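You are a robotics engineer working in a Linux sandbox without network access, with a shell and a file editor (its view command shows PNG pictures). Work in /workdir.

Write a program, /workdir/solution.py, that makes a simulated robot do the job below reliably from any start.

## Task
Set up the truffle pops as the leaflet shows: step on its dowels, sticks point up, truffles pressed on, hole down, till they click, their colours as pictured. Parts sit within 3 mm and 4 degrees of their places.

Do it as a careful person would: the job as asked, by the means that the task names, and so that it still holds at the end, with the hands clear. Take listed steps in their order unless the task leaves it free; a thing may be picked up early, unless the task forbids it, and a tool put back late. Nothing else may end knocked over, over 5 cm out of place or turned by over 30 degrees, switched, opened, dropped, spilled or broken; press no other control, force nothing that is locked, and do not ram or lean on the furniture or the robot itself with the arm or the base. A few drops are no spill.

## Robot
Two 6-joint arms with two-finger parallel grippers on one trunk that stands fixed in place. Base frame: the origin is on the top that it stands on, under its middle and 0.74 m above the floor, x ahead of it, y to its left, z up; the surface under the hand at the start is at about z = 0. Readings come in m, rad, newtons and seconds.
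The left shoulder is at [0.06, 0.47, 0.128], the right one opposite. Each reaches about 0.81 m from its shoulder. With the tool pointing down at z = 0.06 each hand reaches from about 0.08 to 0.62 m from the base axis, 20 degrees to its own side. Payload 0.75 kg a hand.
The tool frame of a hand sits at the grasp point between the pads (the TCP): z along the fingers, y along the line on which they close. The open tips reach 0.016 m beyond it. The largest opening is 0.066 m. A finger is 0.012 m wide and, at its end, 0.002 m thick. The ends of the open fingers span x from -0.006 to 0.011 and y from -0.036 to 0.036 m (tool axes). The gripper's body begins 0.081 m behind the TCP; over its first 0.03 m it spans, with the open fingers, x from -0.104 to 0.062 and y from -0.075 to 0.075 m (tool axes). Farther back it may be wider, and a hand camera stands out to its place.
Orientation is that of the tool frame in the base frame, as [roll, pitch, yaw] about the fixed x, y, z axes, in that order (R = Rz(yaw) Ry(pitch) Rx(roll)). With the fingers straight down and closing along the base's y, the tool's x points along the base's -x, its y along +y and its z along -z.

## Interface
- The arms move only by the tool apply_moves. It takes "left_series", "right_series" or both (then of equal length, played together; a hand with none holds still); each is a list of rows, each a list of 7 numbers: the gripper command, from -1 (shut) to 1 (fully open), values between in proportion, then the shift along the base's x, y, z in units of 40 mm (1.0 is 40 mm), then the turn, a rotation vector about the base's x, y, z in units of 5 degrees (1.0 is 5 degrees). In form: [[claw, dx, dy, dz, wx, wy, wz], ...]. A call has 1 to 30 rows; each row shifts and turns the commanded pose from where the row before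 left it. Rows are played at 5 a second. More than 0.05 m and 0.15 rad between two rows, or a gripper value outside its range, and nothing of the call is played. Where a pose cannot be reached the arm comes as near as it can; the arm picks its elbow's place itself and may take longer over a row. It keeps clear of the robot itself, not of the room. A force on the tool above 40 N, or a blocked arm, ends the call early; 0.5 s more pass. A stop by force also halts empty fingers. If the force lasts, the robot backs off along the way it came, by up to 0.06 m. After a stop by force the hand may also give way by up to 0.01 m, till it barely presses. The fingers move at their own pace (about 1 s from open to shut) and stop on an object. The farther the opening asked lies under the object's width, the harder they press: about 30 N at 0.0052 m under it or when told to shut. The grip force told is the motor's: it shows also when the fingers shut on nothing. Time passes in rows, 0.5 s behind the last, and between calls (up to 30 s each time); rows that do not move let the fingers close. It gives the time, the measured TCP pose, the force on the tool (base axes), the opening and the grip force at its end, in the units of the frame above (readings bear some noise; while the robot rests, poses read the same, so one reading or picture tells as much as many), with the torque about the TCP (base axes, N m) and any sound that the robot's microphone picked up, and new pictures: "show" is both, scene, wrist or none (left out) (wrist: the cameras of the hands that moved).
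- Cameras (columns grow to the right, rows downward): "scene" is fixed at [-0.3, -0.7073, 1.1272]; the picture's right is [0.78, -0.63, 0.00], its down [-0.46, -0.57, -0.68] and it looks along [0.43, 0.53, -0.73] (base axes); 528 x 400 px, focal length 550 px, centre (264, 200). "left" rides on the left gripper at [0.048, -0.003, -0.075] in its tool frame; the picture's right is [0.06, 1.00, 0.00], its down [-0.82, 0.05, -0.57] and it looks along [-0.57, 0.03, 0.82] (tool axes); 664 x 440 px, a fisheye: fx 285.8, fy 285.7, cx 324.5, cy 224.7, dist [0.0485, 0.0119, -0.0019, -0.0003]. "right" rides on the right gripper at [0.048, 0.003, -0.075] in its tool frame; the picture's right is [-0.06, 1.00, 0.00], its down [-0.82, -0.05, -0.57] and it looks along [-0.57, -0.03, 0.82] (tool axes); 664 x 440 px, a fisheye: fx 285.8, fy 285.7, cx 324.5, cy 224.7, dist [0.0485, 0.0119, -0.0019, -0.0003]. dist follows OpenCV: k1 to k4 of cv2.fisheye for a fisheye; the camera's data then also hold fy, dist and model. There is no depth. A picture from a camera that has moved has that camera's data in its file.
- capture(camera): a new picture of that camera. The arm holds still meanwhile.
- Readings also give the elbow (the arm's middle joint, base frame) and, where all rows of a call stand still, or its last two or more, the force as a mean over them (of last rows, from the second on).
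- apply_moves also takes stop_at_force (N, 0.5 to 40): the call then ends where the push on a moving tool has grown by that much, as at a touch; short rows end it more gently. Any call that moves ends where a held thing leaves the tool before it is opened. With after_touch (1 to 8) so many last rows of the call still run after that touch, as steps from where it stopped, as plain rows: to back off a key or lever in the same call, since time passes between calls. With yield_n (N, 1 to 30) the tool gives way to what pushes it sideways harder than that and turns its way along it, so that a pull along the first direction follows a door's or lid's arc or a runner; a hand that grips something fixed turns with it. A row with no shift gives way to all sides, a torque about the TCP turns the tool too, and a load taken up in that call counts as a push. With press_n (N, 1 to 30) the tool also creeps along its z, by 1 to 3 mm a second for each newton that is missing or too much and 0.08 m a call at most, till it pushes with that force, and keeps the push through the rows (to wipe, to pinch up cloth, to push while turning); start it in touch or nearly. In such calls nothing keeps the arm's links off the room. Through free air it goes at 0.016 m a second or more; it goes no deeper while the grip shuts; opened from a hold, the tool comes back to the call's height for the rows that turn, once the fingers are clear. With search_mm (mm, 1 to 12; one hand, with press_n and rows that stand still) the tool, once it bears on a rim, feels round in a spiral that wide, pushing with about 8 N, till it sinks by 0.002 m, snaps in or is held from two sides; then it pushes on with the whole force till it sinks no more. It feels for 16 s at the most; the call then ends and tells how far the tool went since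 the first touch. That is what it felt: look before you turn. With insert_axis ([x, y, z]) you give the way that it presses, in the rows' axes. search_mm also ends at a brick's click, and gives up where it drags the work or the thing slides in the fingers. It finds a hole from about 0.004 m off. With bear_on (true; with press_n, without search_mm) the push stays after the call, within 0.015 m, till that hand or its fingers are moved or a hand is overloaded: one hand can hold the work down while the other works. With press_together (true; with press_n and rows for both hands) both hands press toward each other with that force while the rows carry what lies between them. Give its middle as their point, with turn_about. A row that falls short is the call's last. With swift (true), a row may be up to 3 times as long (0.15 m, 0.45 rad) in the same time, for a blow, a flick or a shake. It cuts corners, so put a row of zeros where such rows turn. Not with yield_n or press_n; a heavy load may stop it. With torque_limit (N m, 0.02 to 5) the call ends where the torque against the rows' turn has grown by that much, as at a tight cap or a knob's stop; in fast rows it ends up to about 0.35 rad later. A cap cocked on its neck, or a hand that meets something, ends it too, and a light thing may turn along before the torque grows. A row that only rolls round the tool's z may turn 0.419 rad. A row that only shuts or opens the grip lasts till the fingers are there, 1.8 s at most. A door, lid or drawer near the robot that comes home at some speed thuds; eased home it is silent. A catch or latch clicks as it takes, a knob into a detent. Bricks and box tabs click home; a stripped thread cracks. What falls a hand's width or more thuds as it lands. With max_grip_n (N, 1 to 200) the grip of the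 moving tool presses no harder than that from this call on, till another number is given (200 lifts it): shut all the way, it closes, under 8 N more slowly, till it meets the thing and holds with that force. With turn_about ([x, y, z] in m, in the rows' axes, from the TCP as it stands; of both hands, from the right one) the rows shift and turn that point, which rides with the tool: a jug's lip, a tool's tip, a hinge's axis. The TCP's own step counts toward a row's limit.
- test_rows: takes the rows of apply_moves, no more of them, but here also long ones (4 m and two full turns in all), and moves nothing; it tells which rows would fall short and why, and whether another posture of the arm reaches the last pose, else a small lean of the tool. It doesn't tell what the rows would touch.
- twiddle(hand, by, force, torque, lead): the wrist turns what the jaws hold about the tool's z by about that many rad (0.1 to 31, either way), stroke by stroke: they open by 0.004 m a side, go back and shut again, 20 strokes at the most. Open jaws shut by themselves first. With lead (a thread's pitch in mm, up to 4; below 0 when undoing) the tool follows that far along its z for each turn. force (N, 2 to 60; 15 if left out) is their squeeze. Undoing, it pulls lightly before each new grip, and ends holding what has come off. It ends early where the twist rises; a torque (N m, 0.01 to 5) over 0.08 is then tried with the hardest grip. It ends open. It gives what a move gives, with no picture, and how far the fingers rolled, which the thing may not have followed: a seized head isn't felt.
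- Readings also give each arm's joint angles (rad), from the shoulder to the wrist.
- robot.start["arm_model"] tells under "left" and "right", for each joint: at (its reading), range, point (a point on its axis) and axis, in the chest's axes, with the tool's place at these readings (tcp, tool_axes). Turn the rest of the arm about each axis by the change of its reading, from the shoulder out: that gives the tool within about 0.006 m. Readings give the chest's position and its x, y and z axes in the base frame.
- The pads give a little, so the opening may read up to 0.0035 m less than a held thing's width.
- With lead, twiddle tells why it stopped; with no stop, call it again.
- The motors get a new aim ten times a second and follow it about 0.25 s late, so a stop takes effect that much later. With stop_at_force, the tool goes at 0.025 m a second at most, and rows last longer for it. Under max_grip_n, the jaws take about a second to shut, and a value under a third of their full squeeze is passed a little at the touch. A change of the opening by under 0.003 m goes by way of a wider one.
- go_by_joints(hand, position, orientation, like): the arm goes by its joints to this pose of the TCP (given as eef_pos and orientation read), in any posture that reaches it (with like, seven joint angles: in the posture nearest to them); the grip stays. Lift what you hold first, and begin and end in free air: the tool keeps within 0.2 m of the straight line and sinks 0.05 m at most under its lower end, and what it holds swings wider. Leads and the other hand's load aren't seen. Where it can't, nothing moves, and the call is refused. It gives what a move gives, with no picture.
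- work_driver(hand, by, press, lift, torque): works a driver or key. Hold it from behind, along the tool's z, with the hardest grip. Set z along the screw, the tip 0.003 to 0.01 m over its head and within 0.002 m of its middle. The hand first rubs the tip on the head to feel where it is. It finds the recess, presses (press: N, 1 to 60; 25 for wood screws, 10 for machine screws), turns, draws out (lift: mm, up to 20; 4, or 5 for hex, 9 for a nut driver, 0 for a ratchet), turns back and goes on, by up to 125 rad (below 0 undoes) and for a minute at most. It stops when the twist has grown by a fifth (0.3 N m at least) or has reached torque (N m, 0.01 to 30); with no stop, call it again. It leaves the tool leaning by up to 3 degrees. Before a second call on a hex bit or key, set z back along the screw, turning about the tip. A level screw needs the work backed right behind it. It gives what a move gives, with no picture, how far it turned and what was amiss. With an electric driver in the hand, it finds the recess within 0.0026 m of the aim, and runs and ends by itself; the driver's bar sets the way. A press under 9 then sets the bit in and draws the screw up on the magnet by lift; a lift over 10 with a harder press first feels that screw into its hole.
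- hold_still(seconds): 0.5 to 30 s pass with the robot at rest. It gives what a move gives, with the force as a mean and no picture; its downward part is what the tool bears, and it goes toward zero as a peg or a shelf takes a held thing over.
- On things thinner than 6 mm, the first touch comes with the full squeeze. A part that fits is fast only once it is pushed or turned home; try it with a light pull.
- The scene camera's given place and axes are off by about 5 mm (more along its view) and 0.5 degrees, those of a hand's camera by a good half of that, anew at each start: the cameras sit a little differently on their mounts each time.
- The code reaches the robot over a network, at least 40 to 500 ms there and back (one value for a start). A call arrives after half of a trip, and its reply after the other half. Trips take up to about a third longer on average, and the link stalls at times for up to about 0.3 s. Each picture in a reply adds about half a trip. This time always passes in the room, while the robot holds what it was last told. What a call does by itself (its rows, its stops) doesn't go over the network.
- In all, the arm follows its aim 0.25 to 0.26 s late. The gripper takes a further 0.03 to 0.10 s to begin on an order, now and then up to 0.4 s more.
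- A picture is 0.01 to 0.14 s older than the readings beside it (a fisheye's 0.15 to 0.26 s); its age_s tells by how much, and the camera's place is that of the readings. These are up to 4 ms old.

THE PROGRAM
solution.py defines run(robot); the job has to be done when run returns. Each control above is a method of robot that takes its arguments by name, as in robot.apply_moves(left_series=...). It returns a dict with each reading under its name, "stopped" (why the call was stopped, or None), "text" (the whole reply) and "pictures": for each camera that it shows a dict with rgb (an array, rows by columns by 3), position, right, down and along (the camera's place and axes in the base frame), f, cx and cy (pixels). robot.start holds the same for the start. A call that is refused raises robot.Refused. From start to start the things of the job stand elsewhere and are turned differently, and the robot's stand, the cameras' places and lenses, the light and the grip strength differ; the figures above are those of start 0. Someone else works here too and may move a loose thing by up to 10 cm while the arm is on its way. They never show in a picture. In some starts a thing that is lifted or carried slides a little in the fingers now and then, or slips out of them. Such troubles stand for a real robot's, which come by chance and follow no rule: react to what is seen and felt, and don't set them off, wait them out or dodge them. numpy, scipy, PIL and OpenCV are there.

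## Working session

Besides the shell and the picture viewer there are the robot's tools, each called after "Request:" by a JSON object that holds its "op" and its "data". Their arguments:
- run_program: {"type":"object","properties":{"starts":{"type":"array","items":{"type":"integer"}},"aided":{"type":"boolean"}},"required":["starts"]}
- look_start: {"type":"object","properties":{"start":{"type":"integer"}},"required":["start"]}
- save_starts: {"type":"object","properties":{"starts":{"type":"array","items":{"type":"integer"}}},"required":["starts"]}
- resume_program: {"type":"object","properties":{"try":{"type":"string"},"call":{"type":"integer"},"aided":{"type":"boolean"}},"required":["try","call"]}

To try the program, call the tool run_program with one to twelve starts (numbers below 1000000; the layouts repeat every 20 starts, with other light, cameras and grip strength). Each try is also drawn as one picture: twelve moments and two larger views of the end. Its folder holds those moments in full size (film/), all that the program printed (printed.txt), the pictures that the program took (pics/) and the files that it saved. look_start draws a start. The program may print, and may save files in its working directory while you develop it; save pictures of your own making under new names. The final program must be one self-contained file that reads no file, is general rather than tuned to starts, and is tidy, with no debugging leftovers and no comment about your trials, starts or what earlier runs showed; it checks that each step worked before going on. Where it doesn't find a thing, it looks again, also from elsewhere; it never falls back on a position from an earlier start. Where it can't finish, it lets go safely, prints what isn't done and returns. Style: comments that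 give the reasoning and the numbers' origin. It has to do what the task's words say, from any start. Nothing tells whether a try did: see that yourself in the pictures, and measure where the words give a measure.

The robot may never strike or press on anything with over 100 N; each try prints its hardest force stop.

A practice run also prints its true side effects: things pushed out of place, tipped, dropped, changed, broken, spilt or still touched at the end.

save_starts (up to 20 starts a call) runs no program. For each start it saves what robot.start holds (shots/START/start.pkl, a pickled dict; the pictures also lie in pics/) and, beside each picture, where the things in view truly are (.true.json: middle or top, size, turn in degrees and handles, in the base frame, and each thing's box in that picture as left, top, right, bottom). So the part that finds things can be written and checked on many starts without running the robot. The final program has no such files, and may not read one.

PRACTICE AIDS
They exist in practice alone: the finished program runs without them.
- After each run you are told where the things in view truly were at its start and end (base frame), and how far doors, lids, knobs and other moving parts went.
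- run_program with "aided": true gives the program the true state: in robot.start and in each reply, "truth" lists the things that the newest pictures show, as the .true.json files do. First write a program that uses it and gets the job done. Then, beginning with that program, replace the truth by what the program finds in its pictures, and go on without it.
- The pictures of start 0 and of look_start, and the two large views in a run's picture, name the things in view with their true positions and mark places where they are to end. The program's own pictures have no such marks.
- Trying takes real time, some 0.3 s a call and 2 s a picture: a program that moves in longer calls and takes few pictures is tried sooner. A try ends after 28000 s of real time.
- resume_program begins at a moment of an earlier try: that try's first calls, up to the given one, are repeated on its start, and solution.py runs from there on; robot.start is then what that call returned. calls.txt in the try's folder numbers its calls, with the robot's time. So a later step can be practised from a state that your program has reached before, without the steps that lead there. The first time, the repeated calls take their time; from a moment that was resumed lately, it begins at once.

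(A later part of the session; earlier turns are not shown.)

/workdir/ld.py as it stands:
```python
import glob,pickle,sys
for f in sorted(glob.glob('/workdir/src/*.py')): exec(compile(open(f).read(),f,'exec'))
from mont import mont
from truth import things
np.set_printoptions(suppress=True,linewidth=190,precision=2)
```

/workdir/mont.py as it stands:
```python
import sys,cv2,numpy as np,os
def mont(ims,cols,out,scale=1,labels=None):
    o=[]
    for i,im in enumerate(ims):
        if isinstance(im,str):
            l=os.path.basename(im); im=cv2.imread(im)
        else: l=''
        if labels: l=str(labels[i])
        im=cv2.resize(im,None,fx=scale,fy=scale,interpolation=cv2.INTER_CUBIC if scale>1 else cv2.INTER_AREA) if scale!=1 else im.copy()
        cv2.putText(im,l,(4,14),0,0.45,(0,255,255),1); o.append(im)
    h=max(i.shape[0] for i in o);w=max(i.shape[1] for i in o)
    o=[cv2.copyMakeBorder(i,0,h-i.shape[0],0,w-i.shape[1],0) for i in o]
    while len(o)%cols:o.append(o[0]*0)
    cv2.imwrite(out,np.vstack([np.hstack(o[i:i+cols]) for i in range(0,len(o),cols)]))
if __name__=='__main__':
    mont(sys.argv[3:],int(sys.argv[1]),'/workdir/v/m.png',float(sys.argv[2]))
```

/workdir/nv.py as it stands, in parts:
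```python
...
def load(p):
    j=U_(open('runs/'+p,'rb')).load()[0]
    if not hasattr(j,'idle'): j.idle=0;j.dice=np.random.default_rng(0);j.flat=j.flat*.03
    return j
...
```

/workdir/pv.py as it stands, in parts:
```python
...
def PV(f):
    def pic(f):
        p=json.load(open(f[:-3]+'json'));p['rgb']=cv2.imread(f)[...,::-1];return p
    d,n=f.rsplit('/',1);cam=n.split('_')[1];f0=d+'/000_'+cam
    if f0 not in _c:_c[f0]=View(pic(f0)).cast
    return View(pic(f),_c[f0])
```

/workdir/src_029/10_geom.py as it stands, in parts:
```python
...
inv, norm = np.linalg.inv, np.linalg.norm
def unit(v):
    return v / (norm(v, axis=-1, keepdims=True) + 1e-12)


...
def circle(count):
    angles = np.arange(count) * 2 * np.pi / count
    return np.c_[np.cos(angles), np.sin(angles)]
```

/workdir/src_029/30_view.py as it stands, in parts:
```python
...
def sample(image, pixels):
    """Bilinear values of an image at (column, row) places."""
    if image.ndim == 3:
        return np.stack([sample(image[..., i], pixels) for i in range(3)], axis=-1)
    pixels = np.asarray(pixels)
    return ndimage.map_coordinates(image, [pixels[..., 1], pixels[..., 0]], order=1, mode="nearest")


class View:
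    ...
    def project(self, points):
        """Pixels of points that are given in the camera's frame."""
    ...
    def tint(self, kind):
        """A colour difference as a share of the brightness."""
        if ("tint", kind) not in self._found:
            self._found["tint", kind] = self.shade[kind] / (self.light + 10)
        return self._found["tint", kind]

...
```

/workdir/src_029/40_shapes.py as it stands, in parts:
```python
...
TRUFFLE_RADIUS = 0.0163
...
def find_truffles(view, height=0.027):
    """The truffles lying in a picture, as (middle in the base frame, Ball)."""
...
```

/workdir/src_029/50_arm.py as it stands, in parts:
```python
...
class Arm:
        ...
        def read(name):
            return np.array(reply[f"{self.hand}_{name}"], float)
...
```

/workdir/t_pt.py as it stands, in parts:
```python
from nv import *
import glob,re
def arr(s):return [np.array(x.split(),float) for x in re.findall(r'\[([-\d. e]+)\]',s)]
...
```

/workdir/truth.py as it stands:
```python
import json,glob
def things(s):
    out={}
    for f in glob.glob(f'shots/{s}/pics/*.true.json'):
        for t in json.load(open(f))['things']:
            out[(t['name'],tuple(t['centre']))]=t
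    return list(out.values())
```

```bash
cd /workdir && sed -i "s|^    N={int|    if not os.path.exists(d+'/notes.pkl'):continue\n    N={int|; s|import glob,re|import glob,re,os|" t_pt.py && python3 t_pt.py; cat nv.py; sed -n 242,275p src/40_shapes.py; grep -n "class Stick" -A62 src/40_shapes.py
```

```text
378 along [-2.5 -1.6 -0.2  0.3  1.   4.   5.1] aside [-3.  -1.4 -0.2  0.3  0.9  2.7  3.6]
-9 -2 11 roll 0.0 height 8.3 stuck 1
-2 -1 18 roll 0.0 height 7.6 stuck 0
-1 0 92 roll 0.0 height 7.7 stuck 0
0 1 163 roll 0.0 height 7.6 stuck 2
1 2 47 roll 0.5 height 7.4 stuck 2
2 3 19 roll 1.2 height 8.0 stuck 1
3 9 28 roll 1.0 height 8.0 stuck 3
[[102.  329.    0.8  -2.3   0.    0.   13.4  19.2]
 [105.  347.    1.6   1.1  22.1   0.   13.8  28.5]
 [120.  394.   -0.4   0.    0.    1.    8.8  29.1]
 [128.  248.    4.1   1.9   0.    1.    7.4  34.1]
 [129.  473.    4.5  -0.2   0.    1.   13.2  27. ]
 [137.  287.    0.5  -1.1   0.    1.    8.3  22. ]
 [243.  425.    2.1   0.2  22.3   0.   12.6  28.4]
 [248.  226.    3.3   1.7   0.    1.    7.9  31.2]
 [267.  374.    3.9   1.9  31.5   0.   11.4  28.7]
 [267.  460.    4.7   0.4   0.    1.   12.1  25.7]]
from ld import *
def notes(run):
    f=open(f'runs/{run}/notes.pkl','rb');N=[]
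    try:
        while 1:N.append(pickle.load(f))
    except EOFError:pass
    for n in N:n['run']=run
    return N
def V(n):
    s=int(n['run'].split('start')[1]);cam=n['id'].split('_')[1]
    p=dict(n.get('lens') or pickle.load(open(f'shots/{s}/start.pkl','rb'))['pictures'][cam]);p['rgb']=cv2.imread(f"runs/{n['run']}/im/{n['id']}.jpg")[...,::-1]
    v=View(p,n.get('cast'));v.frame=n['frame'];return v
def crop(v,c,r=50,k=4,marks=(),im=None):
    im=v.raw[...,::-1] if im is None else im
    M=np.array([[k,0,k*(r-c[0])],[0,k,k*(r-c[1])]],float);o=cv2.warpAffine(np.ascontiguousarray(im),M,(int(2*r*k),int(2*r*k)),flags=cv2.INTER_CUBIC)
    for p,col in marks:
        for q in np.reshape(p,(-1,2)):cv2.circle(o,tuple((M@np.r_[q,1]).round().astype(int).tolist()),1,col,-1)
    return o
class U_(pickle.Unpickler):
    def persistent_load(s, i): return None if i in('robot','none') else G[i[1:]]
import ld;G=ld.__dict__;G['say']=print;G['mm']=mm=lambda v:(np.asarray(v)*1000).round(1);G['note']=G['tr']=G['tl']=lambda *a,**k:None
def load(p):
    j=U_(open('runs/'+p,'rb')).load()[0]
    if not hasattr(j,'idle'): j.idle=0;j.dice=np.random.default_rng(0);j.flat=j.flat*.03
    return j
def draw(v,frame,shape,k=2,im=None,col=(0,0,255)):
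    if im is None: im=cv2.resize(v.raw[...,::-1],None,fx=k,fy=k,interpolation=cv2.INTER_CUBIC)
    ol,h=shape(inv(frame)[:3,3]);P=[s[0]+t*(s[1]-s[0]) for S in ol.values() for s in S for t in np.linspace(0,1,int(norm(s[1]-s[0])/.004)+2)]+list(h)
    for p in v.project(carry(frame,P)):cv2.circle(im,(int(round(p[0]*k+(k-1)/2)),int(round(p[1]*k+(k-1)/2))),1,col,-1)
    return im
            way, radius = unit(way + change[:3]), max(radius + change[3], 0.005)
        self.middle = way * TRUFFLE_RADIUS / np.sin(radius)
        self.cover = len(np.unique(np.floor(heading(toward[good].T) / (15 * DEG)))) / 24
        exact = np.abs(angle(rays, way) - radius) < 1 / view.focal[0]
        self.support = np.sum(exact & (np.sum(toward * inward, axis=1) > 0.98)) / radius
        disc = np.concatenate([circle(12) * share for share in (0.25, 0.5, 0.7)])
        disc = view.project(way) + disc * radius * view.focal
        warm = np.maximum(sample(view.tint("warm"), disc), sample(view.tint("wood"), disc)) > 0.12  # glare pales almond
        if warm.mean() > 0.6:
            self.flavour = flavour_of(np.median(sample(view.soft, disc)[warm], axis=0))

    @classmethod
    def best(cls, view, guess, reach):
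        """A wide search may catch on edges near by and a narrow one may miss, so several are tried."""
        return max((cls(view, guess, pixels) for pixels in (3, 12, reach)), key=lambda ball: ball.support)

    def hole(self, view):
        """The way that its hole faces, in the camera's frame, or None if it isn't on this side.

        A hole is about half as bright as all of a ring round it. The almond's flecks are
        lighter, and a finger in front of the truffle would darken the ring too.
        """
        red = cv2.GaussianBlur(view.rgb[..., 0], (0, 0), 0.0007 * view.focal[0] / norm(self.middle))
        flat = grid((0.9, 45), (0.9, 45))
        flat = flat[norm(flat, axis=1) < 0.9]
        ways = np.c_[flat, -np.sqrt(1 - np.sum(flat ** 2, axis=1))] @ turn_between(UP, self.middle).T
        across = unit(np.cross(ways, X))

        def ring(radius, opening):
            rim = circle(12) @ np.stack([across, np.cross(ways, across)], axis=1)
            points = ways[:, None] * np.cos(opening * DEG) + rim * np.sin(opening * DEG)
            return sample(red, view.project(self.middle + radius * points))

        core, around = ring(THROAT_RADIUS, 6).mean(axis=1), ring(0.0148, 24)
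158:class Stick:
159-    """A stick's pose fitted near a guess (camera frame; origin at the foot, z to the point).
160-
161-    It may have swung about the place `pivot` above its foot. `ranges` are those of grid: the
162-    lean toward x and y, and the slide along itself. `shift` is one more, along x.
163-    """
164-
165-    def __init__(self, view, guess, pivot, ranges, buried=0.0, shaded=False, shift=(0, 0)):
166-        tried = grid(*ranges, shift)
167-        ways = unit(np.c_[tried[:, :2], np.ones(len(tried))])
168-        feet = UP * pivot + ways * (tried[:, 2:3] - pivot) + X * tried[:, 3:]
169-        sides, point, foot = stick_match(view, guess, feet, ways, buried, shaded)
170-        oddness = norm(tried / [0.1, 0.1, 0.01, 0.01], axis=1)
171-        best = np.argmax(sides + 0.4 * point + (0 if buried else 0.4 * foot) - 0.04 * oddness)
172-        self.pose = guess @ pose(feet[best], turn_between(UP, ways[best]))
173-        self.sides = sides[best]
174-        self.point, self.foot = point[best], foot[best]  #DEV
175-
176-
177-def find_stick(view, known):
178-    """A fallen stick in a picture, apart from the `known` beads: (rays to its ends, taper) or None.
179-
180-    It is a thin line of wood, either on another colour or paler than the holder. The taper is
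181-    above 0 where the second end is the narrower.
182-    """
183-    cell, eye = 0.001, view.frame[:3, 3]
184-    corner = np.r_[eye[:2] - 0.3, 0.03]
185-    pixels = view.pixels(corner + cell * np.dstack([*np.meshgrid(range(600), range(600)), np.zeros((600, 600))]))
186-    too_wide = cv2.getStructuringElement(cv2.MORPH_ELLIPSE, (13, 13))
187-    wood, pale = (cv2.morphologyEx(sample(image, pixels), cv2.MORPH_TOPHAT, too_wide)
188-                  for image in (view.tint("wood"), np.log(view.light + 10)))
189-    ridge = np.maximum(wood / 0.5, pale / 0.3) * (sample(view.tint("tan"), pixels) > 0.15) * view.shows(pixels)
190-    ridge *= sample(view.light, pixels) > 0.2 * view.white
191-    others, widths = unit(known[:, :3] - eye), (known[:, 3] + 0.005) / norm(known[:, :3] - eye, axis=1) + DEG
192-    band = grid((130, 130), (5, 10)).reshape(261, 21, 2)
193-    best, found = 25, None  # in mm of clear line
194-    lines = cv2.HoughLinesP(np.uint8(ridge > 0.5), 1, DEG, 35, minLineLength=50, maxLineGap=12)
195-    for ends in np.reshape([] if lines is None else lines, (-1, 2, 2)).astype(float):
196-        for _ in range(3):  # onto its middle line, and out to its ends
197-            way = unit(ends[1] - ends[0])
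198-            cells = ends.mean(axis=0) + band @ [way, [-way[1], way[0]]]
199-            strip = sample(ridge, cells)
200-            total = np.cumsum(np.minimum(strip[:, 8:13].max(axis=1), 0.7) - 0.42)
201-            last = np.argmax(total - np.minimum.accumulate(total))
202-            first = np.argmin(total[:last + 1])
203-            weight = np.minimum(strip[first:last + 2], 1) ** 2 + 1e-9
204-            aside = np.polyfit(range(len(weight)), weight @ band[0, :, 1] / weight.sum(axis=1), 1, w=weight.sum(axis=1))
205-            ends = cells[[first, last], 10] + np.outer(np.polyval(aside, [0, last - first]), [-way[1], way[0]])
206-        rays = unit(corner + cell * np.c_[np.linspace(*ends, 20), np.zeros(20)] - eye)
207-        unexplained = np.mean(np.all(angle(rays[:, None], others) > widths, axis=1))
208-        score = (total[last] - total[first]) / (0.7 - 0.42) * unexplained
209-        if 55 < last - first < 160 and score > best:
210-            width = np.sum(strip[first + 1:last + 1], axis=1)
211-            taper = np.log(width[:5].sum() / width[9:18].sum() * width[-18:-9].sum() / width[-5:].sum())
212-            best, found = score, (rays[[0, -1]], taper)
213-    view.ridge, view.best = ridge, best  #DEV
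214-    return found
215-
216-
217-def flavour_of(rgb):
218-    """Name a colour by where its green lies between its red and blue, whatever the light."""
219-    red, green, blue = rgb
220-    hue = (red - green) / max(red - blue, 1.0)
```

```bash
cd /workdir && cat > t_ov.py <<'E'
import glob,re,numpy as np
def arr(s):return [np.array(x.split(),float) for x in re.findall(r'\[([-\d. e]+)\]',s)]
R=[]
for d in sorted(glob.glob('runs/02[157]_*')+glob.glob('runs/034_*')):
    try:L=open(d+'/log.txt').read().splitlines()
    except: continue
    on=False;click=False
    for i,l in enumerate(L):
        on|='TRUFFLE' in l
        if ' point ' in l: click=False
        if 'click' in l.lower():click=True
        if on and ' over ' in l:
            o=arr(l)[1];R.append([int(d.split('start')[1]),arr(l)[0][0],np.hypot(*o[:2]),o[2],click])
R=np.array(R);np.set_printoptions(precision=1,suppress=True,linewidth=150)
for c in(0,1):
    s=R[R[:,4]==c];print(c,len(s),np.percentile(s[:,2],[0,5,50,95,99,100]),np.percentile(s[:,3],[0,1,5,50,95,99,100]))
print(R[(R[:,4]==0)&((R[:,3]<2)|(R[:,2]>6))])
E
python3 t_ov.py; grep -n -A22 "^\[0460\]\|\[460\]" runs/034_start267/log.txt | head -60
```

```text
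0 796 [ 0.1  0.3  1.2  5.4  8.  10.8] [-5.4 -0.8  0.   3.2  9.1 11.4 13.8]Traceback (most recent call last):
  File "/workdir/t_ov.py", line 16, in <module>
    s=R[R[:,4]==c];print(c,len(s),np.percentile(s[:,2],[0,5,50,95,99,100]),np.percentile(s[:,3],[0,1,5,50,95,99,100]))
                                  ~~~~~~~~~~~~~^^^^^^^^^^^^^^^^^^^^^^^^^^^
    return _quantile_unchecked(
        a, q, axis, out, overwrite_input, method, keepdims, weights)
    return _ureduce(a,
                    func=_quantile_ureduce_func,
    ...<5 lines>...
                    overwrite_input=overwrite_input,
                    method=method)
    r = func(a, **kwargs)
    result = _quantile(arr,
                       quantiles=q,
    ...<2 lines>...
                       out=out,
                       weights=wgt)
    slices_having_nans = np.isnan(arr[-1, ...])
                                  ~~~^^^^^^^^^
IndexError: index -1 is out of bounds for axis 0 with size 0
```

```bash
cd /workdir && cat dev.py | head -120; grep -n "460" runs/034_start267/log.txt | head
```

```text
# ---- dev hooks ----
import pickle, time, os, sys, traceback
cv2.setNumThreads(1)
np.set_printoptions(suppress=True, linewidth=200, precision=3)
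mm = lambda v: (np.asarray(v) * 1000).round(1)
class DevRobot:
    def __init__(s, robot):
        s.r = robot; s.start = robot.start; s.Refused = robot.Refused; s.n = 0; s.t = 0; s.truth = {}; s.last = robot.start; s.pics = []
    def __getattr__(s, name):
        def f(**kw):
            r = getattr(s.r, name)(**kw); s.n += 1; s.t = r.get('t', s.t); s.last = r
            if 'truth' in r: s.truth = r['truth']
            for c, p in (r.get('pictures') or {}).items():
                p['id'] = f'{s.n:04d}_{c}'; os.makedirs('im', exist_ok=True)
                cv2.imwrite(f'im/{p["id"]}.jpg', np.asarray(p['rgb'])[..., ::-1], [cv2.IMWRITE_JPEG_QUALITY, 97, cv2.IMWRITE_JPEG_SAMPLING_FACTOR, cv2.IMWRITE_JPEG_SAMPLING_FACTOR_444])
            x = [l for l in r['text'].split('\n') if not l.startswith(('left_', 'right_', 'chest', 't:', 'taken', 'stops so far', 'left joints', 'right joints', 'truth'))]
            if x: say('   >>', ' | '.join(x)[:260])
            return r
        return f
DR = None
LOGF = None
def say(*a):
    global LOGF
    if LOGF is None: LOGF = open('log.txt', 'w')
    print(f'[{DR.n} {DR.t:.0f}]', *a, file=LOGF, flush=True)
def tr(name, near):
    c = [t for t in DR.truth if name in t['name']]
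    if not c: return None
    t = min(c, key=lambda t: norm(t['centre'] - near))
    return f"TRUE d{mm(t['centre'] - near)} z{t['centre'][2]} yaw{t['yaw']} tilt{t['tilt']}" if norm(t['centre'] - near) < .03 else None
def note(tag, view, **kw):
    with open('notes.pkl', 'ab') as f: pickle.dump(dict(tag=tag, id=view.id, frame=view.frame, cast=view.cast, lens=view.lens, **kw), f)
_vi = View.__init__
def _v(s, p, *a): _vi(s, p, *a); s.id = p.get('id'); s.lens = {k: v for k, v in p.items() if k != 'rgb'}
View.__init__ = _v
_bf = Belief.fit
def _f(s, arm, view, name, shape):
    F = _bf(s, arm, view, name, shape)
    say(f'      fit {arm.hand[0]} {name} e{F.edge_count} h{F.hole_count} s{F.surprise:.1f}', mm(F.change[:3]), (F.change[3:] / DEG).round(1))
    return F
Belief.fit = _f
def tl(arm):
    l = arm.load; return tr(l.kind, carry(arm.tool @ l.frame, UP * {'step': -.015, 'stick': .05, 'truffle': 0}[l.kind]))
RESUME = None; STOP = lambda job: False
class P_(pickle.Pickler):
    def persistent_id(s, o):
        if isinstance(o, DevRobot): return 'robot'
        if isinstance(o, type) and globals().get(o.__name__) is o and o.__module__ == Arm.__module__: return 'c' + o.__name__
class U_(pickle.Unpickler):
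    def persistent_load(s, i): return DR if i == 'robot' else None if i == 'none' else globals()[i[1:]]
View.__getstate__ = lambda s: {k: s.__dict__[k] for k in ('focal', 'centre', 'dist', 'size', 'frame')}
def ckpt(job):
    os.makedirs('ck', exist_ok=True)
    with open(f'ck/{DR.n}.pkl', 'wb') as f: P_(f).dump((job, DR.n))
    return STOP(job)
def begin(robot):
    global DR
    DR = DevRobot(robot)
    if DROPS: DROP.extend(DROPS[int(abs(robot.start['left_eef_pos'][0]) * 1e4 + abs(robot.start['right_eef_pos'][1]) * 1e4) % len(DROPS)]); say('DROP plan', DROP)
    if RESUME: Job.__init__ = lambda s, r: None
    return DR
def resumed(job):
    if RESUME: job, DR.n = U_(open('/workdir/runs/' + RESUME, 'rb')).load()
    return job
SPOIL = []
def spoil(hole):
    if not SPOIL: return hole
    v = SPOIL.pop(0); say('SPOIL', v); return turn(np.array(v) * DEG) @ hole
DROP = []; DROPS = None
_hv = Handling.hover
def _h(s, arm, seat, height):
    if DROP and arm.load.kind == DROP[0][0] and len(s.filled['stand']) + len(s.topped) >= DROP[0][1]:
        DROP.pop(0); rng = np.random.default_rng(int(abs(arm.joints[0]) * 1e6))
        goal = raised(seat(), height) @ inv(arm.load.frame); share = rng.uniform(0, .8)
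        mid = between(arm.tool, goal, share); s.park(s.other(arm)); s.travel(arm, s.lifted(arm, mid, .21))
        keep = arm.asked; arm.set_grip(arm.opening + .006); arm.set_grip(keep); say('DROPPED', share, mm(arm.tool[:3, 3]))
        raise Setback('dropped')
    return _hv(s, arm, seat, height)
Handling.hover = _h
BALK = []
def balk(job, arm, newtons):
    # practice: leave a truffle half way down its stick
    if BALK and not arm.clicked:
        mode = BALK.pop(0); say('BALK', mode)
        if mode is None: return
        arm.sink(.003); job.height_over(arm, lambda: job.pop(job.pending), 0)
        if mode == 'side':
            arm.go(arm.tool @ pose([-.008, 0, 0]), pace=.003, free=False, look=True); job.height_over(arm, lambda: job.pop(job.pending), 0); job.loosen(arm); job.height_over(arm, lambda: job.pop(job.pending), 0); return
        raise Setback('balked')
572:[460 1187]       fit r stand e446 h1 s0.9 [ 0.3 -0.1  0.1] [-0.1 -0.3  0.1]
573:[460 1187]    point 4 [ 3.2  3.5 -0.1] 0.48 0.38 None
```

```bash
cd /workdir && sed -n 570,600p runs/034_start267/log.txt; cat src/50_arm.py
```

```text
[458 1178]    hole left 0 0.71 0.35573283 None
[458 1178]    hole off [-0.3 -2.4  0.1] tilt 52
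[460 1187]       fit r stand e446 h1 s0.9 [ 0.3 -0.1  0.1] [-0.1 -0.3  0.1]
[460 1187]    point 4 [ 3.2  3.5 -0.1] 0.48 0.38 None
[462 1192]       fit r stand e517 h0 s1.7 [-0.8 -0.  -1.4] [ 0.1  0.3 -0.1]
[462 1192]      settle [-1.4 -0.   1.5]
[463 1194]       fit r stand e517 h0 s1.1 [ 0.4  0.4 -0.2] [ 0.1  0.  -0. ]
[463 1194]      settle [-0.1 -0.4  1.6]
[464 1196]       fit r stand e490 h0 s0.8 [-0.4  0.4 -0.2] [0.  0.3 0.1]
[464 1196]       skin 0.23
[464 1196]    load moved [ 4.1 -0.3  2.8] [-0.  0. -0.]
[464 1196]    over [ 3.8 -0.9 12.1] [-0.5 -0.5 -0.1] [ 2.2 -0.7  5.8] None
[465 1199]       fit r stand e456 h0 s1.2 [-1.1  1.1 -0.7] [-0.2  0.4  0.1]
[465 1199]    load moved [1.3 0.1 0.5] [ 0.  0. -0.]
[465 1199]    over [ 6.1  6.  -3.7] [ 0.5 -0.5 44.7] [-0.8  1.1  1.4] None
[467 1201] SETBACK the truffle isn't to be seen in the fingers 
[474 1216]       fit r stand e363 h0 s0.4 [ 0.8  2.5 -0. ] [0.1 0.2 1.2]
[474 1216]       fit r stand e361 h0 s1.6 [-19.2   2.5  -0. ] [0.1 0.2 1.2]
[474 1216]       fit r stand e366 h0 s1.7 [20.7  2.5 -0. ] [0.1 0.1 1.2]
[474 1216]       fit r stand e362 h0 s3.6 [-44.1   2.5  -0.1] [0.1 0.3 1.2]
[474 1216]       fit r stand e367 h0 s3.7 [45.7  2.5 -0. ] [0.1 0.  1.2]
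[474 1216]       fit r stand e363 h0 s0.4 [ 0.8  2.5 -0. ] [0.1 0.2 1.2]
[475 1221]       fit r stand e343 h0 s0.2 [ 0. -0.  0.] [ 0.  -0.1  0.1]
[475 1221]      stands 4 0.17 None [ 8.9 -8.3  3.1]
[476 1225]       fit r stand e245 h0 s0.1 [-0. -0.  0.] [-0.  0.  0.]
[476 1225]      stands 4 0.0 None [ 0. -0.  0.]
[476 1225] SETBACK the truffle isn't on the stick at place 5 
[479 1229]       fit r stand e353 h0 s0.3 [0.6 2.  0.1] [0.1 0.1 1.1]
[479 1229]       fit r stand e353 h0 s1.6 [-19.4   2.    0.1] [0.1 0.2 1.1]
[479 1229]       fit r stand e353 h0 s1.7 [20.5  2.   0.1] [0.1 0.1 1.1]
[479 1229]       fit r stand e352 h0 s3.6 [-44.3   2.    0. ] [0.1 0.3 1.1]

# ---------------------------------------------------------------------------
# What is known: the arms' errors and the blocks' poses, in one Kalman filter
# ---------------------------------------------------------------------------

HANDS = ("left", "right")


class Belief:
    """Each picture of a block corrects both the block's pose and the arm that took it.

    The hands lie up to 6 degrees from their readings. That is put down to an offset of each
    joint, sag under gravity, an offset of the tool, play in the gears and the reading's noise.
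    """

    OFFSET, SAG, TOOL, PLAY, NOISE = (slice(6 * i, 6 * i + 6) for i in range(5))
    ARM_SPREAD = np.r_[np.array([1, 1, 1, 2.5, 1.5, 2.5]) * DEG,
                       [1e-6, 0.015, 0.015, 0.015, 0.02, 1e-6],
                       [0.001] * 3, [0.4 * DEG] * 3,
                       np.array([0.1, 0.08, 0.1, 0.4, 0.4, 0.25]) * DEG,
                       [0.0003] * 3, [0.08 * DEG] * 3]
    PAD_X = 0.0029  # the middle of the pads, which is the tool's origin here, from the given TCP

    def __init__(self, chains):
        self.chains = chains
        self.part = {hand: slice(30 * i, 30 * i + 30) for i, hand in enumerate(HANDS)}
        self.part.update({name: slice(60 + 6 * i, 66 + 6 * i) for i, name in enumerate(SIZE)})
        self.spread = np.diag(np.r_[self.ARM_SPREAD, self.ARM_SPREAD, np.ones(18)] ** 2)
        self.errors = {hand: np.zeros(30) for hand in HANDS}
        for errors in self.errors.values():
            errors[self.TOOL][0] = self.PAD_X
        self.blocks = {}

    def _joint_errors(self, hand, joints):
        errors, lever = self.errors[hand], self.chains[hand].forward(joints)[1][2]
        return errors[self.OFFSET] + errors[self.PLAY] - errors[self.SAG] * lever

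    def tool(self, hand, joints):
        """Where the tool truly is at these joint readings."""
        flange = self.chains[hand].forward(joints + self._joint_errors(hand, joints))[0]
        return flange @ nudge(self.errors[hand][self.TOOL] + self.errors[hand][self.NOISE])

    def joints(self, hand, tool):
        """The motors' angles at which the tool truly has this pose."""
        joints = self.chains[hand].joints(tool @ inv(nudge(self.errors[hand][self.TOOL])))
        return joints - self._joint_errors(hand, joints)

    def moved(self, hand, way):
        """The play is new after some 10 cm of travel, the noise at every reading."""
        keep = np.ones(len(self.spread))
        mine = keep[self.part[hand]]
        mine[self.PLAY], mine[self.NOISE] = np.exp(-(way + 0.002) / 0.1), 0
        self.errors[hand] *= mine
        self.spread *= np.outer(keep, keep)
        self.spread[self.part[hand], self.part[hand]] += np.diag((1 - mine ** 2) * self.ARM_SPREAD ** 2)

    def place(self, name, frame):
        """Begin anew with a block that was found roughly; it lies about level."""
        part = self.part[name]
        self.blocks[name] = frame
        self.spread[part, :] = self.spread[:, part] = 0
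        self.spread[part, part] = np.diag(np.square([0.012, 0.012, 0.001, 0.8 * DEG, 0.8 * DEG, 5 * DEG]))

    def touched(self, name, times=1.0):
        """The block may have slid a little, or rocked on the board's edge."""
        part, shake = self.part[name], np.r_[0.001, 0.001, 0.0002, 0.6 * DEG, 0.3 * DEG, 0.5 * DEG]
        self.spread[part, part] += np.diag(np.square(times * shake))

    def fit(self, arm, view, name, shape):
        """Fit a block to the arm's newest picture; nothing is learnt from it yet."""
        block, tool = self.blocks[name], arm.tool
        jacobian = self.chains[arm.hand].forward(arm.joints)[1]
        own_axes = np.kron(np.eye(2), tool[:3, :3])
        lever = np.eye(6)
        lever[:3, 3:] = np.cross(block[:3, 3] - tool[:3, 3], np.eye(3))
        effect = np.zeros((6, len(self.spread)))
        effect[:, self.part[name]] = np.eye(6)
        effect[:, self.part[arm.hand]] = -np.kron(np.eye(2), block[:3, :3].T) @ lever @ np.hstack(
            [jacobian, -jacobian * jacobian[2], own_axes, jacobian, own_axes])
        spread = effect @ self.spread @ effect.T
        guess = inv(view.frame) @ block
        doubt = np.sqrt(np.diag(spread)[:3].max() + 0.01 * np.diag(spread)[3:].max())
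        fit = Fit(view, shape, guess, spread, min(45, 6 + 3 * doubt * view.focal[0] / norm(guess[:3, 3])))
        fit.gain, fit.learnt = self.spread @ effect.T @ inv(spread), spread - fit.spread
        return fit

    def learn(self, fit):
        change = fit.gain @ fit.change
        self.spread -= fit.gain @ fit.learnt @ fit.gain.T
        self.spread = (self.spread + self.spread.T) / 2
        for hand in HANDS:
            self.errors[hand] += change[self.part[hand]]
        for name in self.blocks:
            self.blocks[name] = self.blocks[name] @ nudge(change[self.part[name]])


# ---------------------------------------------------------------------------
# Moving an arm
# ---------------------------------------------------------------------------

WIDEST = 0.066


class Setback(Exception):
    """A step didn't work out; the job lets go safely, looks again and tries anew."""


def between(start, end, share, hand_length=0.2):
    """A pose on the way from one to another. The wrist goes straight, so it stays in reach."""
    axes = turn(share * turn_of(end[:3, :3] @ start[:3, :3].T)) @ start[:3, :3]
    wrists = [frame[:3, 3] - hand_length * frame[:3, 2] for frame in (start, end)]
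    return pose(wrists[0] + share * (wrists[1] - wrists[0]) + hand_length * axes[:, 2], axes)


def path_through(frames, pace):
    """Poses at most `pace` and 0.11 rad apart, from behind the first frame to the last."""
    path = []
    for start, end in zip(frames, frames[1:]):
        change = nudge_of(inv(start) @ end)
        count = int(np.ceil(max(norm(change[:3]) / pace, norm(change[3:]) / 0.11, 1e-9)))
        path += [between(start, end, (i + 1) / count) for i in range(count)]
    return path


class Arm:
    """One arm with its gripper and camera. All its poses are true ones, not readings."""

    # A joint stays put till its command is this far ahead (friction over stiffness), in rad.
    SLACK = np.array([5.0, 8.5, 7.5, 2.0, 2.0, 1.5]) / 1000
    STIFFNESS = 160  # N m / rad
    PLAY = np.array([4.0, 0, 0, 10, 8, 4]) / 1000  # a motor turns this far before its link follows

    def __init__(self, robot, hand, belief):
        self.robot, self.hand, self.belief = robot, hand, belief
        self.chain, self.side = belief.chains[hand], 1 if hand == "left" else -1
        self.asked, self.view = WIDEST, View(robot.start["pictures"][hand])
        self.cast = self.view.cast
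        self._take(robot.start)
        self.command, self.load, self.clicked, self.knocks = self.reading, None, False, 0
        # The given mount is some millimetres off; find_mount mends that.
        self.mount = pose(-X * belief.PAD_X) @ inv(self.reading) @ self.view.frame

    def _take(self, reply):
        def read(name):
            return np.array(reply[f"{self.hand}_{name}"], float)
        self.reading = pose(read("eef_pos"), Rotation.from_euler("xyz", read("orientation")).as_matrix())
        self.joints = self.chain.joints(self.reading)
        self.opening = float(read("opening"))
        self.force = read("contact_force")  #DEV

    @property
    def tool(self):
        return self.belief.tool(self.hand, self.joints)

    @property
    def grip(self):
        return float(np.clip(2 * self.asked / WIDEST - 1, -1, 1))

    @property
    def camera(self):
        return self.tool @ self.mount

    def look(self):
        """A picture, with fresh readings since a resting arm still creeps a little."""
        self._play([[self.grip] + [0.0] * 6], look=True)
        return self.view

    def find_mount(self, view):
        """Fit the camera's place on the hand to the open fingers' outline."""
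        doubt = np.diag(np.square([0.004] * 3 + [0.3 * DEG] * 3))
        fit = Fit(view, fingers_shape(self.opening), inv(self.mount), doubt, 35)
        found = fit.support[[1, 2, 4, 5]].min() > 60
        if found:
            self.mount = inv(fit.pose)
        return found

    def _play(self, rows, look=False):
        """Play rows in calls of 30. A stop of any kind is a setback."""
        for first in range(0, len(rows), 30):
            show = "wrist" if look and first + 30 >= len(rows) else "none"
            try:
                reply = self.robot.apply_moves(**{f"{self.hand}_series": rows[first:first + 30]}, show=show)
            except self.robot.Refused as refusal:
                self.command = self.reading
                raise Setback(f"a move was refused ({refusal})") from refusal
            before = self.reading
            self._take(reply)
            way = nudge_of(inv(before) @ self.reading)
            self.belief.moved(self.hand, norm(way[:3]) + 0.2 * norm(way[3:]))
            sounds = " ".join(line for line in reply["text"].splitlines() if line.startswith("heard"))
            self.clicked |= "snap" in sounds or "click" in sounds
            if reply["stopped"] or "out of reach" in reply["text"]:
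                self.command = self.reading  # the robot has put its command about there
                self.knocks += any(word in (reply["stopped"] or "") for word in ("force", "blocked"))
                raise Setback(reply["stopped"] or f"the {self.hand} arm fell short")
        if look:
            self.view = View(reply["pictures"][self.hand], self.cast)
            self.view.frame = self.camera

    def _send(self, joint_path, look=False):
        """Command a series of joint angles."""
        frames = [self.command] + [self.chain.forward(joints)[0] for joints in joint_path]
        frames = frames[:1] + path_through(frames, 0.045)
        self.command = frames[-1]
        self._play([[self.grip, *((b[:3, 3] - a[:3, 3]) / 0.04).tolist(),
                     *(turn_of(b[:3, :3] @ a[:3, :3].T) / (5 * DEG)).tolist()]
                    for a, b in zip(frames, frames[1:])], look)

    def go(self, *waypoints, pace=0.035, look=False, free=True):
        """Move through poses and come to rest at the last, `pace` m a row.

        Each joint's command leads by its slack; the last row takes the lead away, or the arm
        would creep on. Where a move through `free` air ends tells where the robot's command
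        lies, which no reading gives.
        """
        path = path_through([self.tool, *waypoints], pace)
        joints = np.array([self.belief.joints(self.hand, frame) for frame in [self.tool] + path])
        led = joints[1:] + self.SLACK * np.clip(np.diff(joints, axis=0) * len(path) / 0.002, -1, 1)
        self._send([*led, led[-1], joints[-1]], look)
        if free:
            far_off = norm(self.reading[:3, 3] - self.command[:3, 3]) > 0.004
            self.command = between(self.command, self.reading, 0.8 if far_off else 0.4)

    def come_down(self, target, trust):
        """Reach a pose from a little above it, each joint always from the same side, and look.

        Friction and play then err alike every time, so the next go can make up for this one's
        miss; since moves also scatter by 0.5 mm, it makes up for the share `trust` of it.
        """
        joints = np.array([self.belief.joints(self.hand, raised(target, h)) for h in (0.009, 0.006, 0.003, 0)])
        side = np.where(joints[-1] - joints[0] > -0.001, 1, -1)
        back, lead = joints[0] - side * (self.PLAY + 2 * self.SLACK), side * self.SLACK
        self._send([back, back, joints[0], *(joints[1:] + lead)], look=True)
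        self.command = self.chain.forward(joints[-1] + lead + trust * (self.joints - joints[-1]))[0]

    def sink(self, depth, newtons=0.0, look=True):
        """Go on straight down, and then press. The joints keep their lead, so the hand doesn't stray.

        To press, each joint's command goes ahead by its share of the load. A command that
        merely lay lower would also drag the hand toward the shoulder.
        """
        path = [self.chain.joints(raised(self.command, -d)) for d in np.linspace(0, depth, int(depth / 0.003) + 2)]
        bend = self.chain.forward(self.joints)[1][2] / self.STIFFNESS
        self._send(path[1:] + [path[-1] - bend * n for n in np.linspace(0, newtons, int(newtons) + 2)[1:]], look)

    def ease(self):
        """Take the load off without moving."""
        self._send([self.joints])

    def set_grip(self, opening, look=False):
        self.asked = opening
        if look or abs(opening - self.opening) > 0.001:
            self._play([[self.grip] + [0.0] * 6] * 2, look)
```

```bash
cd /workdir && sed -i "s/if 'click' in l.lower()/if 'heard' in l and ('snap' in l or 'click' in l)/" t_ov.py && python3 t_ov.py
```

```text
0 423 [ 0.1  0.2  0.9  4.3  8.  10.8] [-5.4 -0.7  0.4  7.6  9.9 12.1 13.8]
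1 373 [0.1 0.5 2.  5.8 7.9 8.9] [-3.3 -0.9 -0.2  1.2  2.9  3.9  6.3]
[[102.  482.   10.8   0.7   0. ]
 [113.  391.    5.2   0.2   0. ]
 [113.  395.    4.3   0.7   0. ]
 [113.  396.    3.3   0.1   0. ]
 [113.  399.    3.8   0.6   0. ]
 [113.  400.    3.1   0.1   0. ]
 [115.  261.    8.   -0.5   0. ]
 [117.  400.    1.8   1.3   0. ]
 [122.  470.    5.3   1.5   0. ]
 [122.  473.    4.4   1.1   0. ]
 [122.  474.    6.2   0.4   0. ]
 [122.  477.    4.9   1.5   0. ]
 [122.  513.   10.2   0.4   0. ]
 [122.  517.    5.7   0.7   0. ]
 [122.  518.    5.6   0.2   0. ]
 [122.  521.    5.9   0.4   0. ]
 [122.  522.    5.1  -0.4   0. ]
 [122.  523.    4.6  -1.1   0. ]
 [120.  294.    2.    1.9   0. ]
 [120.  400.    1.8  -0.7   0. ]
 [128.  426.    5.4  -1.2   0. ]
 [129.  481.    7.6  -5.4   0. ]
 [132.  347.    8.   -0.4   0. ]
 [145.  265.    3.7   0.4   0. ]
 [145.  268.    4.    1.    0. ]
 [145.  269.    4.2   0.2   0. ]
 [145.  342.    1.6   1.2   0. ]
 [145.  345.    3.2   1.7   0. ]
 [145.  346.    3.3   0.5   0. ]
 [145.  349.    3.2   1.7   0. ]
 [145.  350.    3.8   0.3   0. ]
 [145.  351.    2.9  -0.1   0. ]
 [145.  352.    1.4  -0.5   0. ]
 [145.  353.    1.1  -0.2   0. ]
 [243.  350.    2.6  -0.7   0. ]
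 [243.  519.    8.1   0.6   0. ]
 [248.  231.    3.6  -0.4   0. ]
 [248.  403.    5.3  -0.5   0. ]
 [267.  465.    8.6  -3.7   0. ]]
```

```bash
cd /workdir && awk -F'[[ ]' '$2>=336 && $2<=375' runs/034_start145/log.txt | grep -v " fit " | cut -c1-170; echo ------; awk -F'[[ ]' '$2>=471 && $2<=492' runs/027_start129/log.txt | grep -v " fit " | cut -c1-170; cat runs/034_start145/printed.txt
```

```text
[336 804]    point 0 [ 0.3 -0.6 -0. ] 0.54 0.56 None
[338 807]      settle [-2.   0.6  3.2]
[339 810]      settle [-0.3 -1.3 -0.4]
[340 812]      settle [ 0.1 -0.   1.4]
[341 814]    over [-0.6 -0.3  6.4] [-0.2 -0.   0. ] [1.4 1.2 2.8] None
[342 816]    over [ 0.9 -1.3  1.2] [  -0.5   -0.6 -150. ] [ 4.3  4.8 10.7] None
[344 820]    LOOSE [-0.7  0.2  1.1]
[345 821]    load moved [ 0.8  0.2 -1.1] [ 0. -0. -0.]
[345 821]    over [-0.  -3.2  1.7] [   1.2    0.5 -149.8] [0.1 1.8 0. ] None
[346 823]    over [-0.2 -3.3  0.5] [   1.2    0.3 -149.8] [2.1 4.2 7. ] None
[348 826]    LOOSE [-0.9  0.5  0.2]
[349 828]    over [-0.2 -3.2  1.7] [   1.3    0.6 -149.9] [0.7 1.4 1.2] None
[350 830]    over [-0.4 -3.8  0.3] [   1.2    0.2 -149.8] [2.7 5.6 9.4] None
[351 831]    over [-0.2 -2.9 -0.1] [   1.     0.  -149.8] [ 2.7  6.  13.5] None
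[352 833]    load moved [-0.  -0.1  2.3] [ 0. -0. -0.]
[352 833]    over [ 0.  -1.4 -0.5] [   1.     0.3 -149.8] [ 0.6  1.2 16.3] None
[353 836]    load moved [-0.4 -0.1  6.1] [ 0. -0. -0.]
[353 836]    over [ 0.7  0.9 -0.2] [   1.6    2.3 -149.8] [ 0.9  0.6 15.9] None
[356 841]    POP 0 None
[358 846]      stands 0 1.0 almond [-0.5 -1.8  2.5]
[358 846]    merit 13.1
[358 846] AGAIN right 0
[360 851]      ball [288.1 -74.4 153.8] 0.142 0.96 dark 0.74 tilt 0 None
[361 854]      ball [288.4 -75.  153.4] 0.105 1.0 dark 0.8 tilt 0 None
[362 855]      ball [288.2 -75.  153.3] 0.098 1.0 dark 0.81 tilt 0 None
[363 856]      ball [288.2 -75.  153.3] 0.098 1.0 dark 0.82 tilt 0 None
[364 858]      ball [288.2 -75.2 153.3] 0.098 1.0 dark 0.81 tilt 0 None
[365 859]    >> heard: snap
[365 859]    grip truffle tries 3 miss [-0.5  1.2  3. ] opening 0.0316
[365 859]      ball [288.6 -76.3 153.5] 0.098 0.83 dark 0.87 tilt 0 None
[365 859]    over [-0.8  2.7  2. ] [   1.3    0.6 -154.3] [ 0.5 -1.   0.2] None
[368 864]    POP 0 None
[370 869]      ball [ 360.4 -257.5   34.4] 0.184 1.0 dark 1.0 tilt 0 None
[370 869]    merit 22.7
[370 869] TRUFFLE right raspberry -> 7 lean 5
[372 873]      ball [ 360.1 -258.    35.6] 0.146 1.0 dark 1.0 tilt 0 None
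[373 875]      ball [ 361.1 -257.6   35.4] 0.106 0.88 dark 1.02 tilt 0 None
[374 877]      ball [ 360.7 -258.1   35.2] 0.097 0.79 dark 1.03 tilt 0 None
[375 878]    grip truffle tries 1 miss [-1.6  0.2  1.4] opening 0.03
[375 878]      ball [ 360.3 -258.6   36. ] 0.096 0.67 dark 1.0 tilt 0 None
------
[471 1130]    hole right 0 0.79 0.34554163 None
[471 1130]    hole off [ 0.7 -2.6 -0.3] tilt 54
[473 1141]    point 7 [-3.2  3.2 -0.1] 0.49 0.39 None
[475 1145]      settle [-1.   1.   1.1]
[476 1148]      settle [-0.5 -1.3  0.9]
[477 1150]      settle [-0.1  1.2 -0.2]
[478 1152]      settle [-0.2 -0.7  0.1]
[479 1154]       skin 0.24
[479 1154]    load moved [3. 0. 3.] [-0.  0.  0.]
[479 1154]    over [ 4.  -0.8 13.2] [ 0.6 -0.3  0.5] [-0.7 -0.7  4.5] None
[480 1156]    over [ 4.9 -1.2 11.3] [1.1 0.1 0.5] [0.1 0.1 3.8] None
[481 1158]    over [-6.4  4.1 -5.4] [ -0.5   3.1 136. ] [ 0.4 -0.1  2. ] None
[481 1158] SETBACK the truffle doesn't go down its stick 
[491 1192]    hole right 0 0.79 0.9591416 None
[491 1192]    hole left 0 0.75 1.0259014 None
Setback: the holder isn't where it was.
Setback: the holder isn't where it was.
Setback: the holder isn't where it was.
The truffle pops are set up.
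```

```bash
cd /workdir && cat t_hue.py; cat pv.py; sed -n 1,110p src/30_view.py; grep -n "def find_truffles" -A28 src/40_shapes.py
```

```text
from nv import *
import glob
p0=pickle.load(open('shots/0/start.pkl','rb'))['pictures']['left']
R=[]
for d in sorted(glob.glob('runs/02[15]_*')+glob.glob('runs/01[579]_*')):
    for f in sorted(glob.glob(d+'/im/*t.jpg'))[3:9]:
        p=dict(p0);p['rgb']=cv2.imread(f)[...,::-1];v=View(p)
        b=v.tint('blue');t=v.tint('tan');m=(b>.13)&(v.light>.3*v.white)
        if m.sum()>3000:R.append(np.percentile((t/b)[m],[2,10,50,90]))
print(len(R));print(np.percentile(R,[0,5,50,95,100],axis=0))
from nv import *
import glob,json
_c={}
def PV(f):
    def pic(f):
        p=json.load(open(f[:-3]+'json'));p['rgb']=cv2.imread(f)[...,::-1];return p
    d,n=f.rsplit('/',1);cam=n.split('_')[1];f0=d+'/000_'+cam
    if f0 not in _c:_c[f0]=View(pic(f0)).cast
    return View(pic(f),_c[f0])

# ---------------------------------------------------------------------------
# Pictures
# ---------------------------------------------------------------------------


def sample(image, pixels):
    """Bilinear values of an image at (column, row) places."""
    if image.ndim == 3:
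        return np.stack([sample(image[..., i], pixels) for i in range(3)], axis=-1)
    pixels = np.asarray(pixels)
    return ndimage.map_coordinates(image, [pixels[..., 1], pixels[..., 0]], order=1, mode="nearest")


class View:
    """One picture with its lens, and the edges and holes found in it."""

    def __init__(self, picture, cast=None):
        self.focal = np.array([picture["f"], picture.get("fy", picture["f"])])
        self.centre = np.array([picture["cx"], picture["cy"]])
        self.dist = picture.get("dist")
        axes = np.c_[picture["right"], picture["down"], picture["along"]]
        self.frame = pose(picture["position"], turn(turn_of(axes)))
        self.raw = np.asarray(picture["rgb"])
        self.size = np.array(self.raw.shape[1::-1])
        self.cast, self.white = self._balance(cast)
        balanced = self.raw.astype(np.float32) / np.exp(self.cast)
        # A clipped channel counts as bright as the others, or glare would get a colour of its own.
        self.rgb = np.where(self.raw > 247, balanced.max(axis=2, keepdims=True), balanced)
        self.soft = cv2.GaussianBlur(self.rgb, (0, 0), 1.1)
        self.light = self.soft.mean(axis=2)
        red, green, blue = np.moveaxis(self.soft, 2, 0)
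        # Colour differences are nil on board, tray, counter and their shadows. Being linear in
        # the pixel values, they keep an edge in place however blurred the picture is.
        self.shade = {"blue": (green + blue) / 2 - red, "wood": red - blue, "tan": green - blue,
                      "warm": red - (green + blue) / 2, "dark": -self.light}
        self._found = {}

    def _balance(self, cast):
        """The colour cast, unless known, and the level of white: board, counter and wall are grey.

        A camera's dimness counts toward its cast, so that white comes to a level of 185 at least.
        """
        pixels = cv2.blur(self.raw.astype(np.float32), (5, 5))[::4, ::4].reshape(-1, 3) + 1
        dimness = np.log(min(np.percentile(pixels[:, 1], 90) / 185, 1)) if cast is None else cast[1]
        pixels = pixels[pixels.max(axis=1) < 250] / np.exp(dimness)
        pixels = pixels[pixels.min(axis=1) > 50]
        tint = np.log(pixels / pixels[:, 1:2]) + dimness
        if cast is None:
            cast = np.median(tint, axis=0)
            for spread in (0.25, 0.08, 0.08, 0.08):
                grey = np.abs(tint - cast).max(axis=1) < spread
                cast = np.median(tint[grey], axis=0) if grey.any() else cast
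        grey = np.abs(tint - cast).max(axis=1) < 0.08
        return np.float32(cast), np.percentile(pixels[grey if grey.sum() > 500 else slice(None), 1], 85)

    def _bent(self, theta):
        return 1 + sum(k * theta ** (2 * i + 2) for i, k in enumerate(self.dist))

    def project(self, points):
        """Pixels of points that are given in the camera's frame."""
        points = np.asarray(points, float)
        if self.dist is None:
            return points[..., :2] / np.maximum(points[..., 2:], 1e-6) * self.focal + self.centre
        theta = np.arctan2(norm(points[..., :2], axis=-1), points[..., 2])[..., None]
        theta = np.minimum(theta, 1.5)
        return unit(points[..., :2]) * theta * self._bent(theta) * self.focal + self.centre

    def rays(self, pixels):
        """Unit rays of pixels, in the camera's frame."""
        flat = (np.asarray(pixels, float) - self.centre) / self.focal
        radius = norm(flat, axis=-1, keepdims=True)
        theta = np.arctan(radius)
        if self.dist is not None:
            for _ in range(8):
                theta = radius / self._bent(theta)
        return np.concatenate([unit(flat) * np.sin(theta), np.cos(theta)], axis=-1)

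    def pixels(self, points):
        """Pixels of points that are given in the base frame."""
        return self.project(carry(inv(self.frame), points))

    def shows(self, pixels, margin=3):
        inside = np.all((pixels >= margin) & (pixels < self.size - margin), axis=-1)
        return inside & (norm(pixels - self.centre, axis=-1) < 325 - margin)  # the fisheye's rim

    def clear(self, pixels):
        """Whether these pixels lie in the picture and off the black fingers."""
        if "fingers" not in self._found:
            black = cv2.erode(np.uint8(self.soft.max(axis=2) < 0.24 * self.white), np.ones((13, 13)))
            self._found["fingers"] = cv2.dilate(black, np.ones((25, 25)))
        return self.shows(pixels, 8) & (sample(self._found["fingers"], pixels) == 0)

    def tint(self, kind):
        """A colour difference as a share of the brightness."""
        if ("tint", kind) not in self._found:
            self._found["tint", kind] = self.shade[kind] / (self.light + 10)
        return self._found["tint", kind]

    def grey(self, pixels):
        """Whether these pixels lie well inside something pale and colourless, such as the board."""
        if "grey" not in self._found:
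            colour = np.maximum(np.abs(self.tint("warm")), np.abs(self.tint("tan")))
            grey = (colour < 0.08) & (self.light > 0.36 * self.white)
            self._found["grey"] = cv2.erode(np.uint8(grey), np.ones((5, 5)))
        return self.shows(pixels) & (sample(self._found["grey"], pixels) > 0)

    def roughness(self):
        """How fast the brightness changes, as a share of white for each pixel."""
        return np.hypot(*np.gradient(self.light)) / self.white
323:def find_truffles(view, height=0.027):
324-    """The truffles lying in a picture, as (middle in the base frame, Ball)."""
325-    rays, inward = view.edges("warm")
326-    eye, axes = view.frame[:3, 3], view.frame[:3, :3]
327-    ways = rays
328-    for _ in range(2):  # each edge point votes for a middle one radius inward
329-        distance = (eye[2] - height) / np.maximum(-ways @ axes[2], 0.05)
330-        ways = unit(rays + inward * (TRUFFLE_RADIUS / distance)[:, None])
331-    votes = (ways * distance[:, None])[distance < 0.55]
332-    found = []
333-    while len(votes):
334-        tree = KDTree(votes)
335-        rim = 2 * np.pi * TRUFFLE_RADIUS * view.focal[0] / norm(votes, axis=1)
336-        share = tree.query_ball_point(votes, 0.005, return_length=True) / rim
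337-        if share.max() < 0.25:
338-            break
339-        guess = votes[share.argmax()]
340-        votes = votes[norm(votes - guess, axis=1) > 0.015]
341-        ball = Ball(view, guess, 5)
342-        middle = carry(view.frame, ball.middle)
343-        # Its size tells its distance: a printed one or a dowel would hang in the air or be buried.
344-        if ball.flavour and ball.cover > 0.45 and abs(middle[2] - height) < 0.018 + 0.07 * eye[2]:
345-            way = unit(middle - eye)
346-            found.append((eye + way * (height - eye[2]) / way[2], ball))
347-    return found
348-
349-
350-def find_rims(view, middle):
351-    """Points on the tray's rim or the board's edge, from the middle of a truffle that lies near.
```

```bash
cd /workdir && cat > t_fl.py <<'E'
from pv import *
import ld,sys
from multiprocessing import Pool
def one(f):
    C=[];fo=ld.flavour_of
    try:
        v=PV(f);out=[]
        for m,b in find_truffles(v):
            way=unit(b.middle);r=np.arcsin(TRUFFLE_RADIUS/norm(b.middle))
            disc=np.concatenate([circle(12)*s for s in(.25,.5,.7)]);disc=v.project(way)+disc*r*v.focal
            warm=np.maximum(sample(v.tint('warm'),disc),sample(v.tint('wood'),disc))>.12
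            c=np.median(sample(v.soft,disc)[warm],axis=0);raw=np.median(sample(v.raw.astype(float),disc)[warm],axis=0)
            out.append((f,*v.project(way),b.cover,*c,v.white,*raw,b.flavour))
        return out
    except Exception as e: return []
F=[f for d in sorted(glob.glob('runs/034_*')) for f in sorted(glob.glob(d+'/pics/*t.png'))[2:26:2]]
print(len(F))
R=sum(Pool(4).map(one,F),[]);pickle.dump(R,open('fl.pkl','wb'));print(len(R))
E
nproc; ls runs/034_start137/pics | wc -l; time python3 t_fl.py
cat > t_fl2.py <<'E'
import pickle,numpy as np,cv2
R=pickle.load(open('fl.pkl','rb'));im=np.full((700,1000,3),255,np.uint8)
for r in R:
    red,g,b=r[4:7];h=(red-g)/max(red-b,1);s=(red-g)/red
    cv2.circle(im,(int(h*600),int(700-s*800)),2,(0,0,255) if r[8]>245 else (255,0,0) if '137' in r[0] else (0,0,0),-1)
for h in(.56,1.02):cv2.line(im,(int(h*600),0),(int(h*600),700),(0,200,0))
for s in np.arange(0,.9,.1):cv2.putText(im,'%.1f'%s,(0,int(700-s*800)),0,.4,0)
cv2.imwrite('v/m.png',im)
E
python3 t_fl2.py
```

```text
2
1212
144
372
real	0m8.589s
user	0m14.685s
sys	0m1.874s
```

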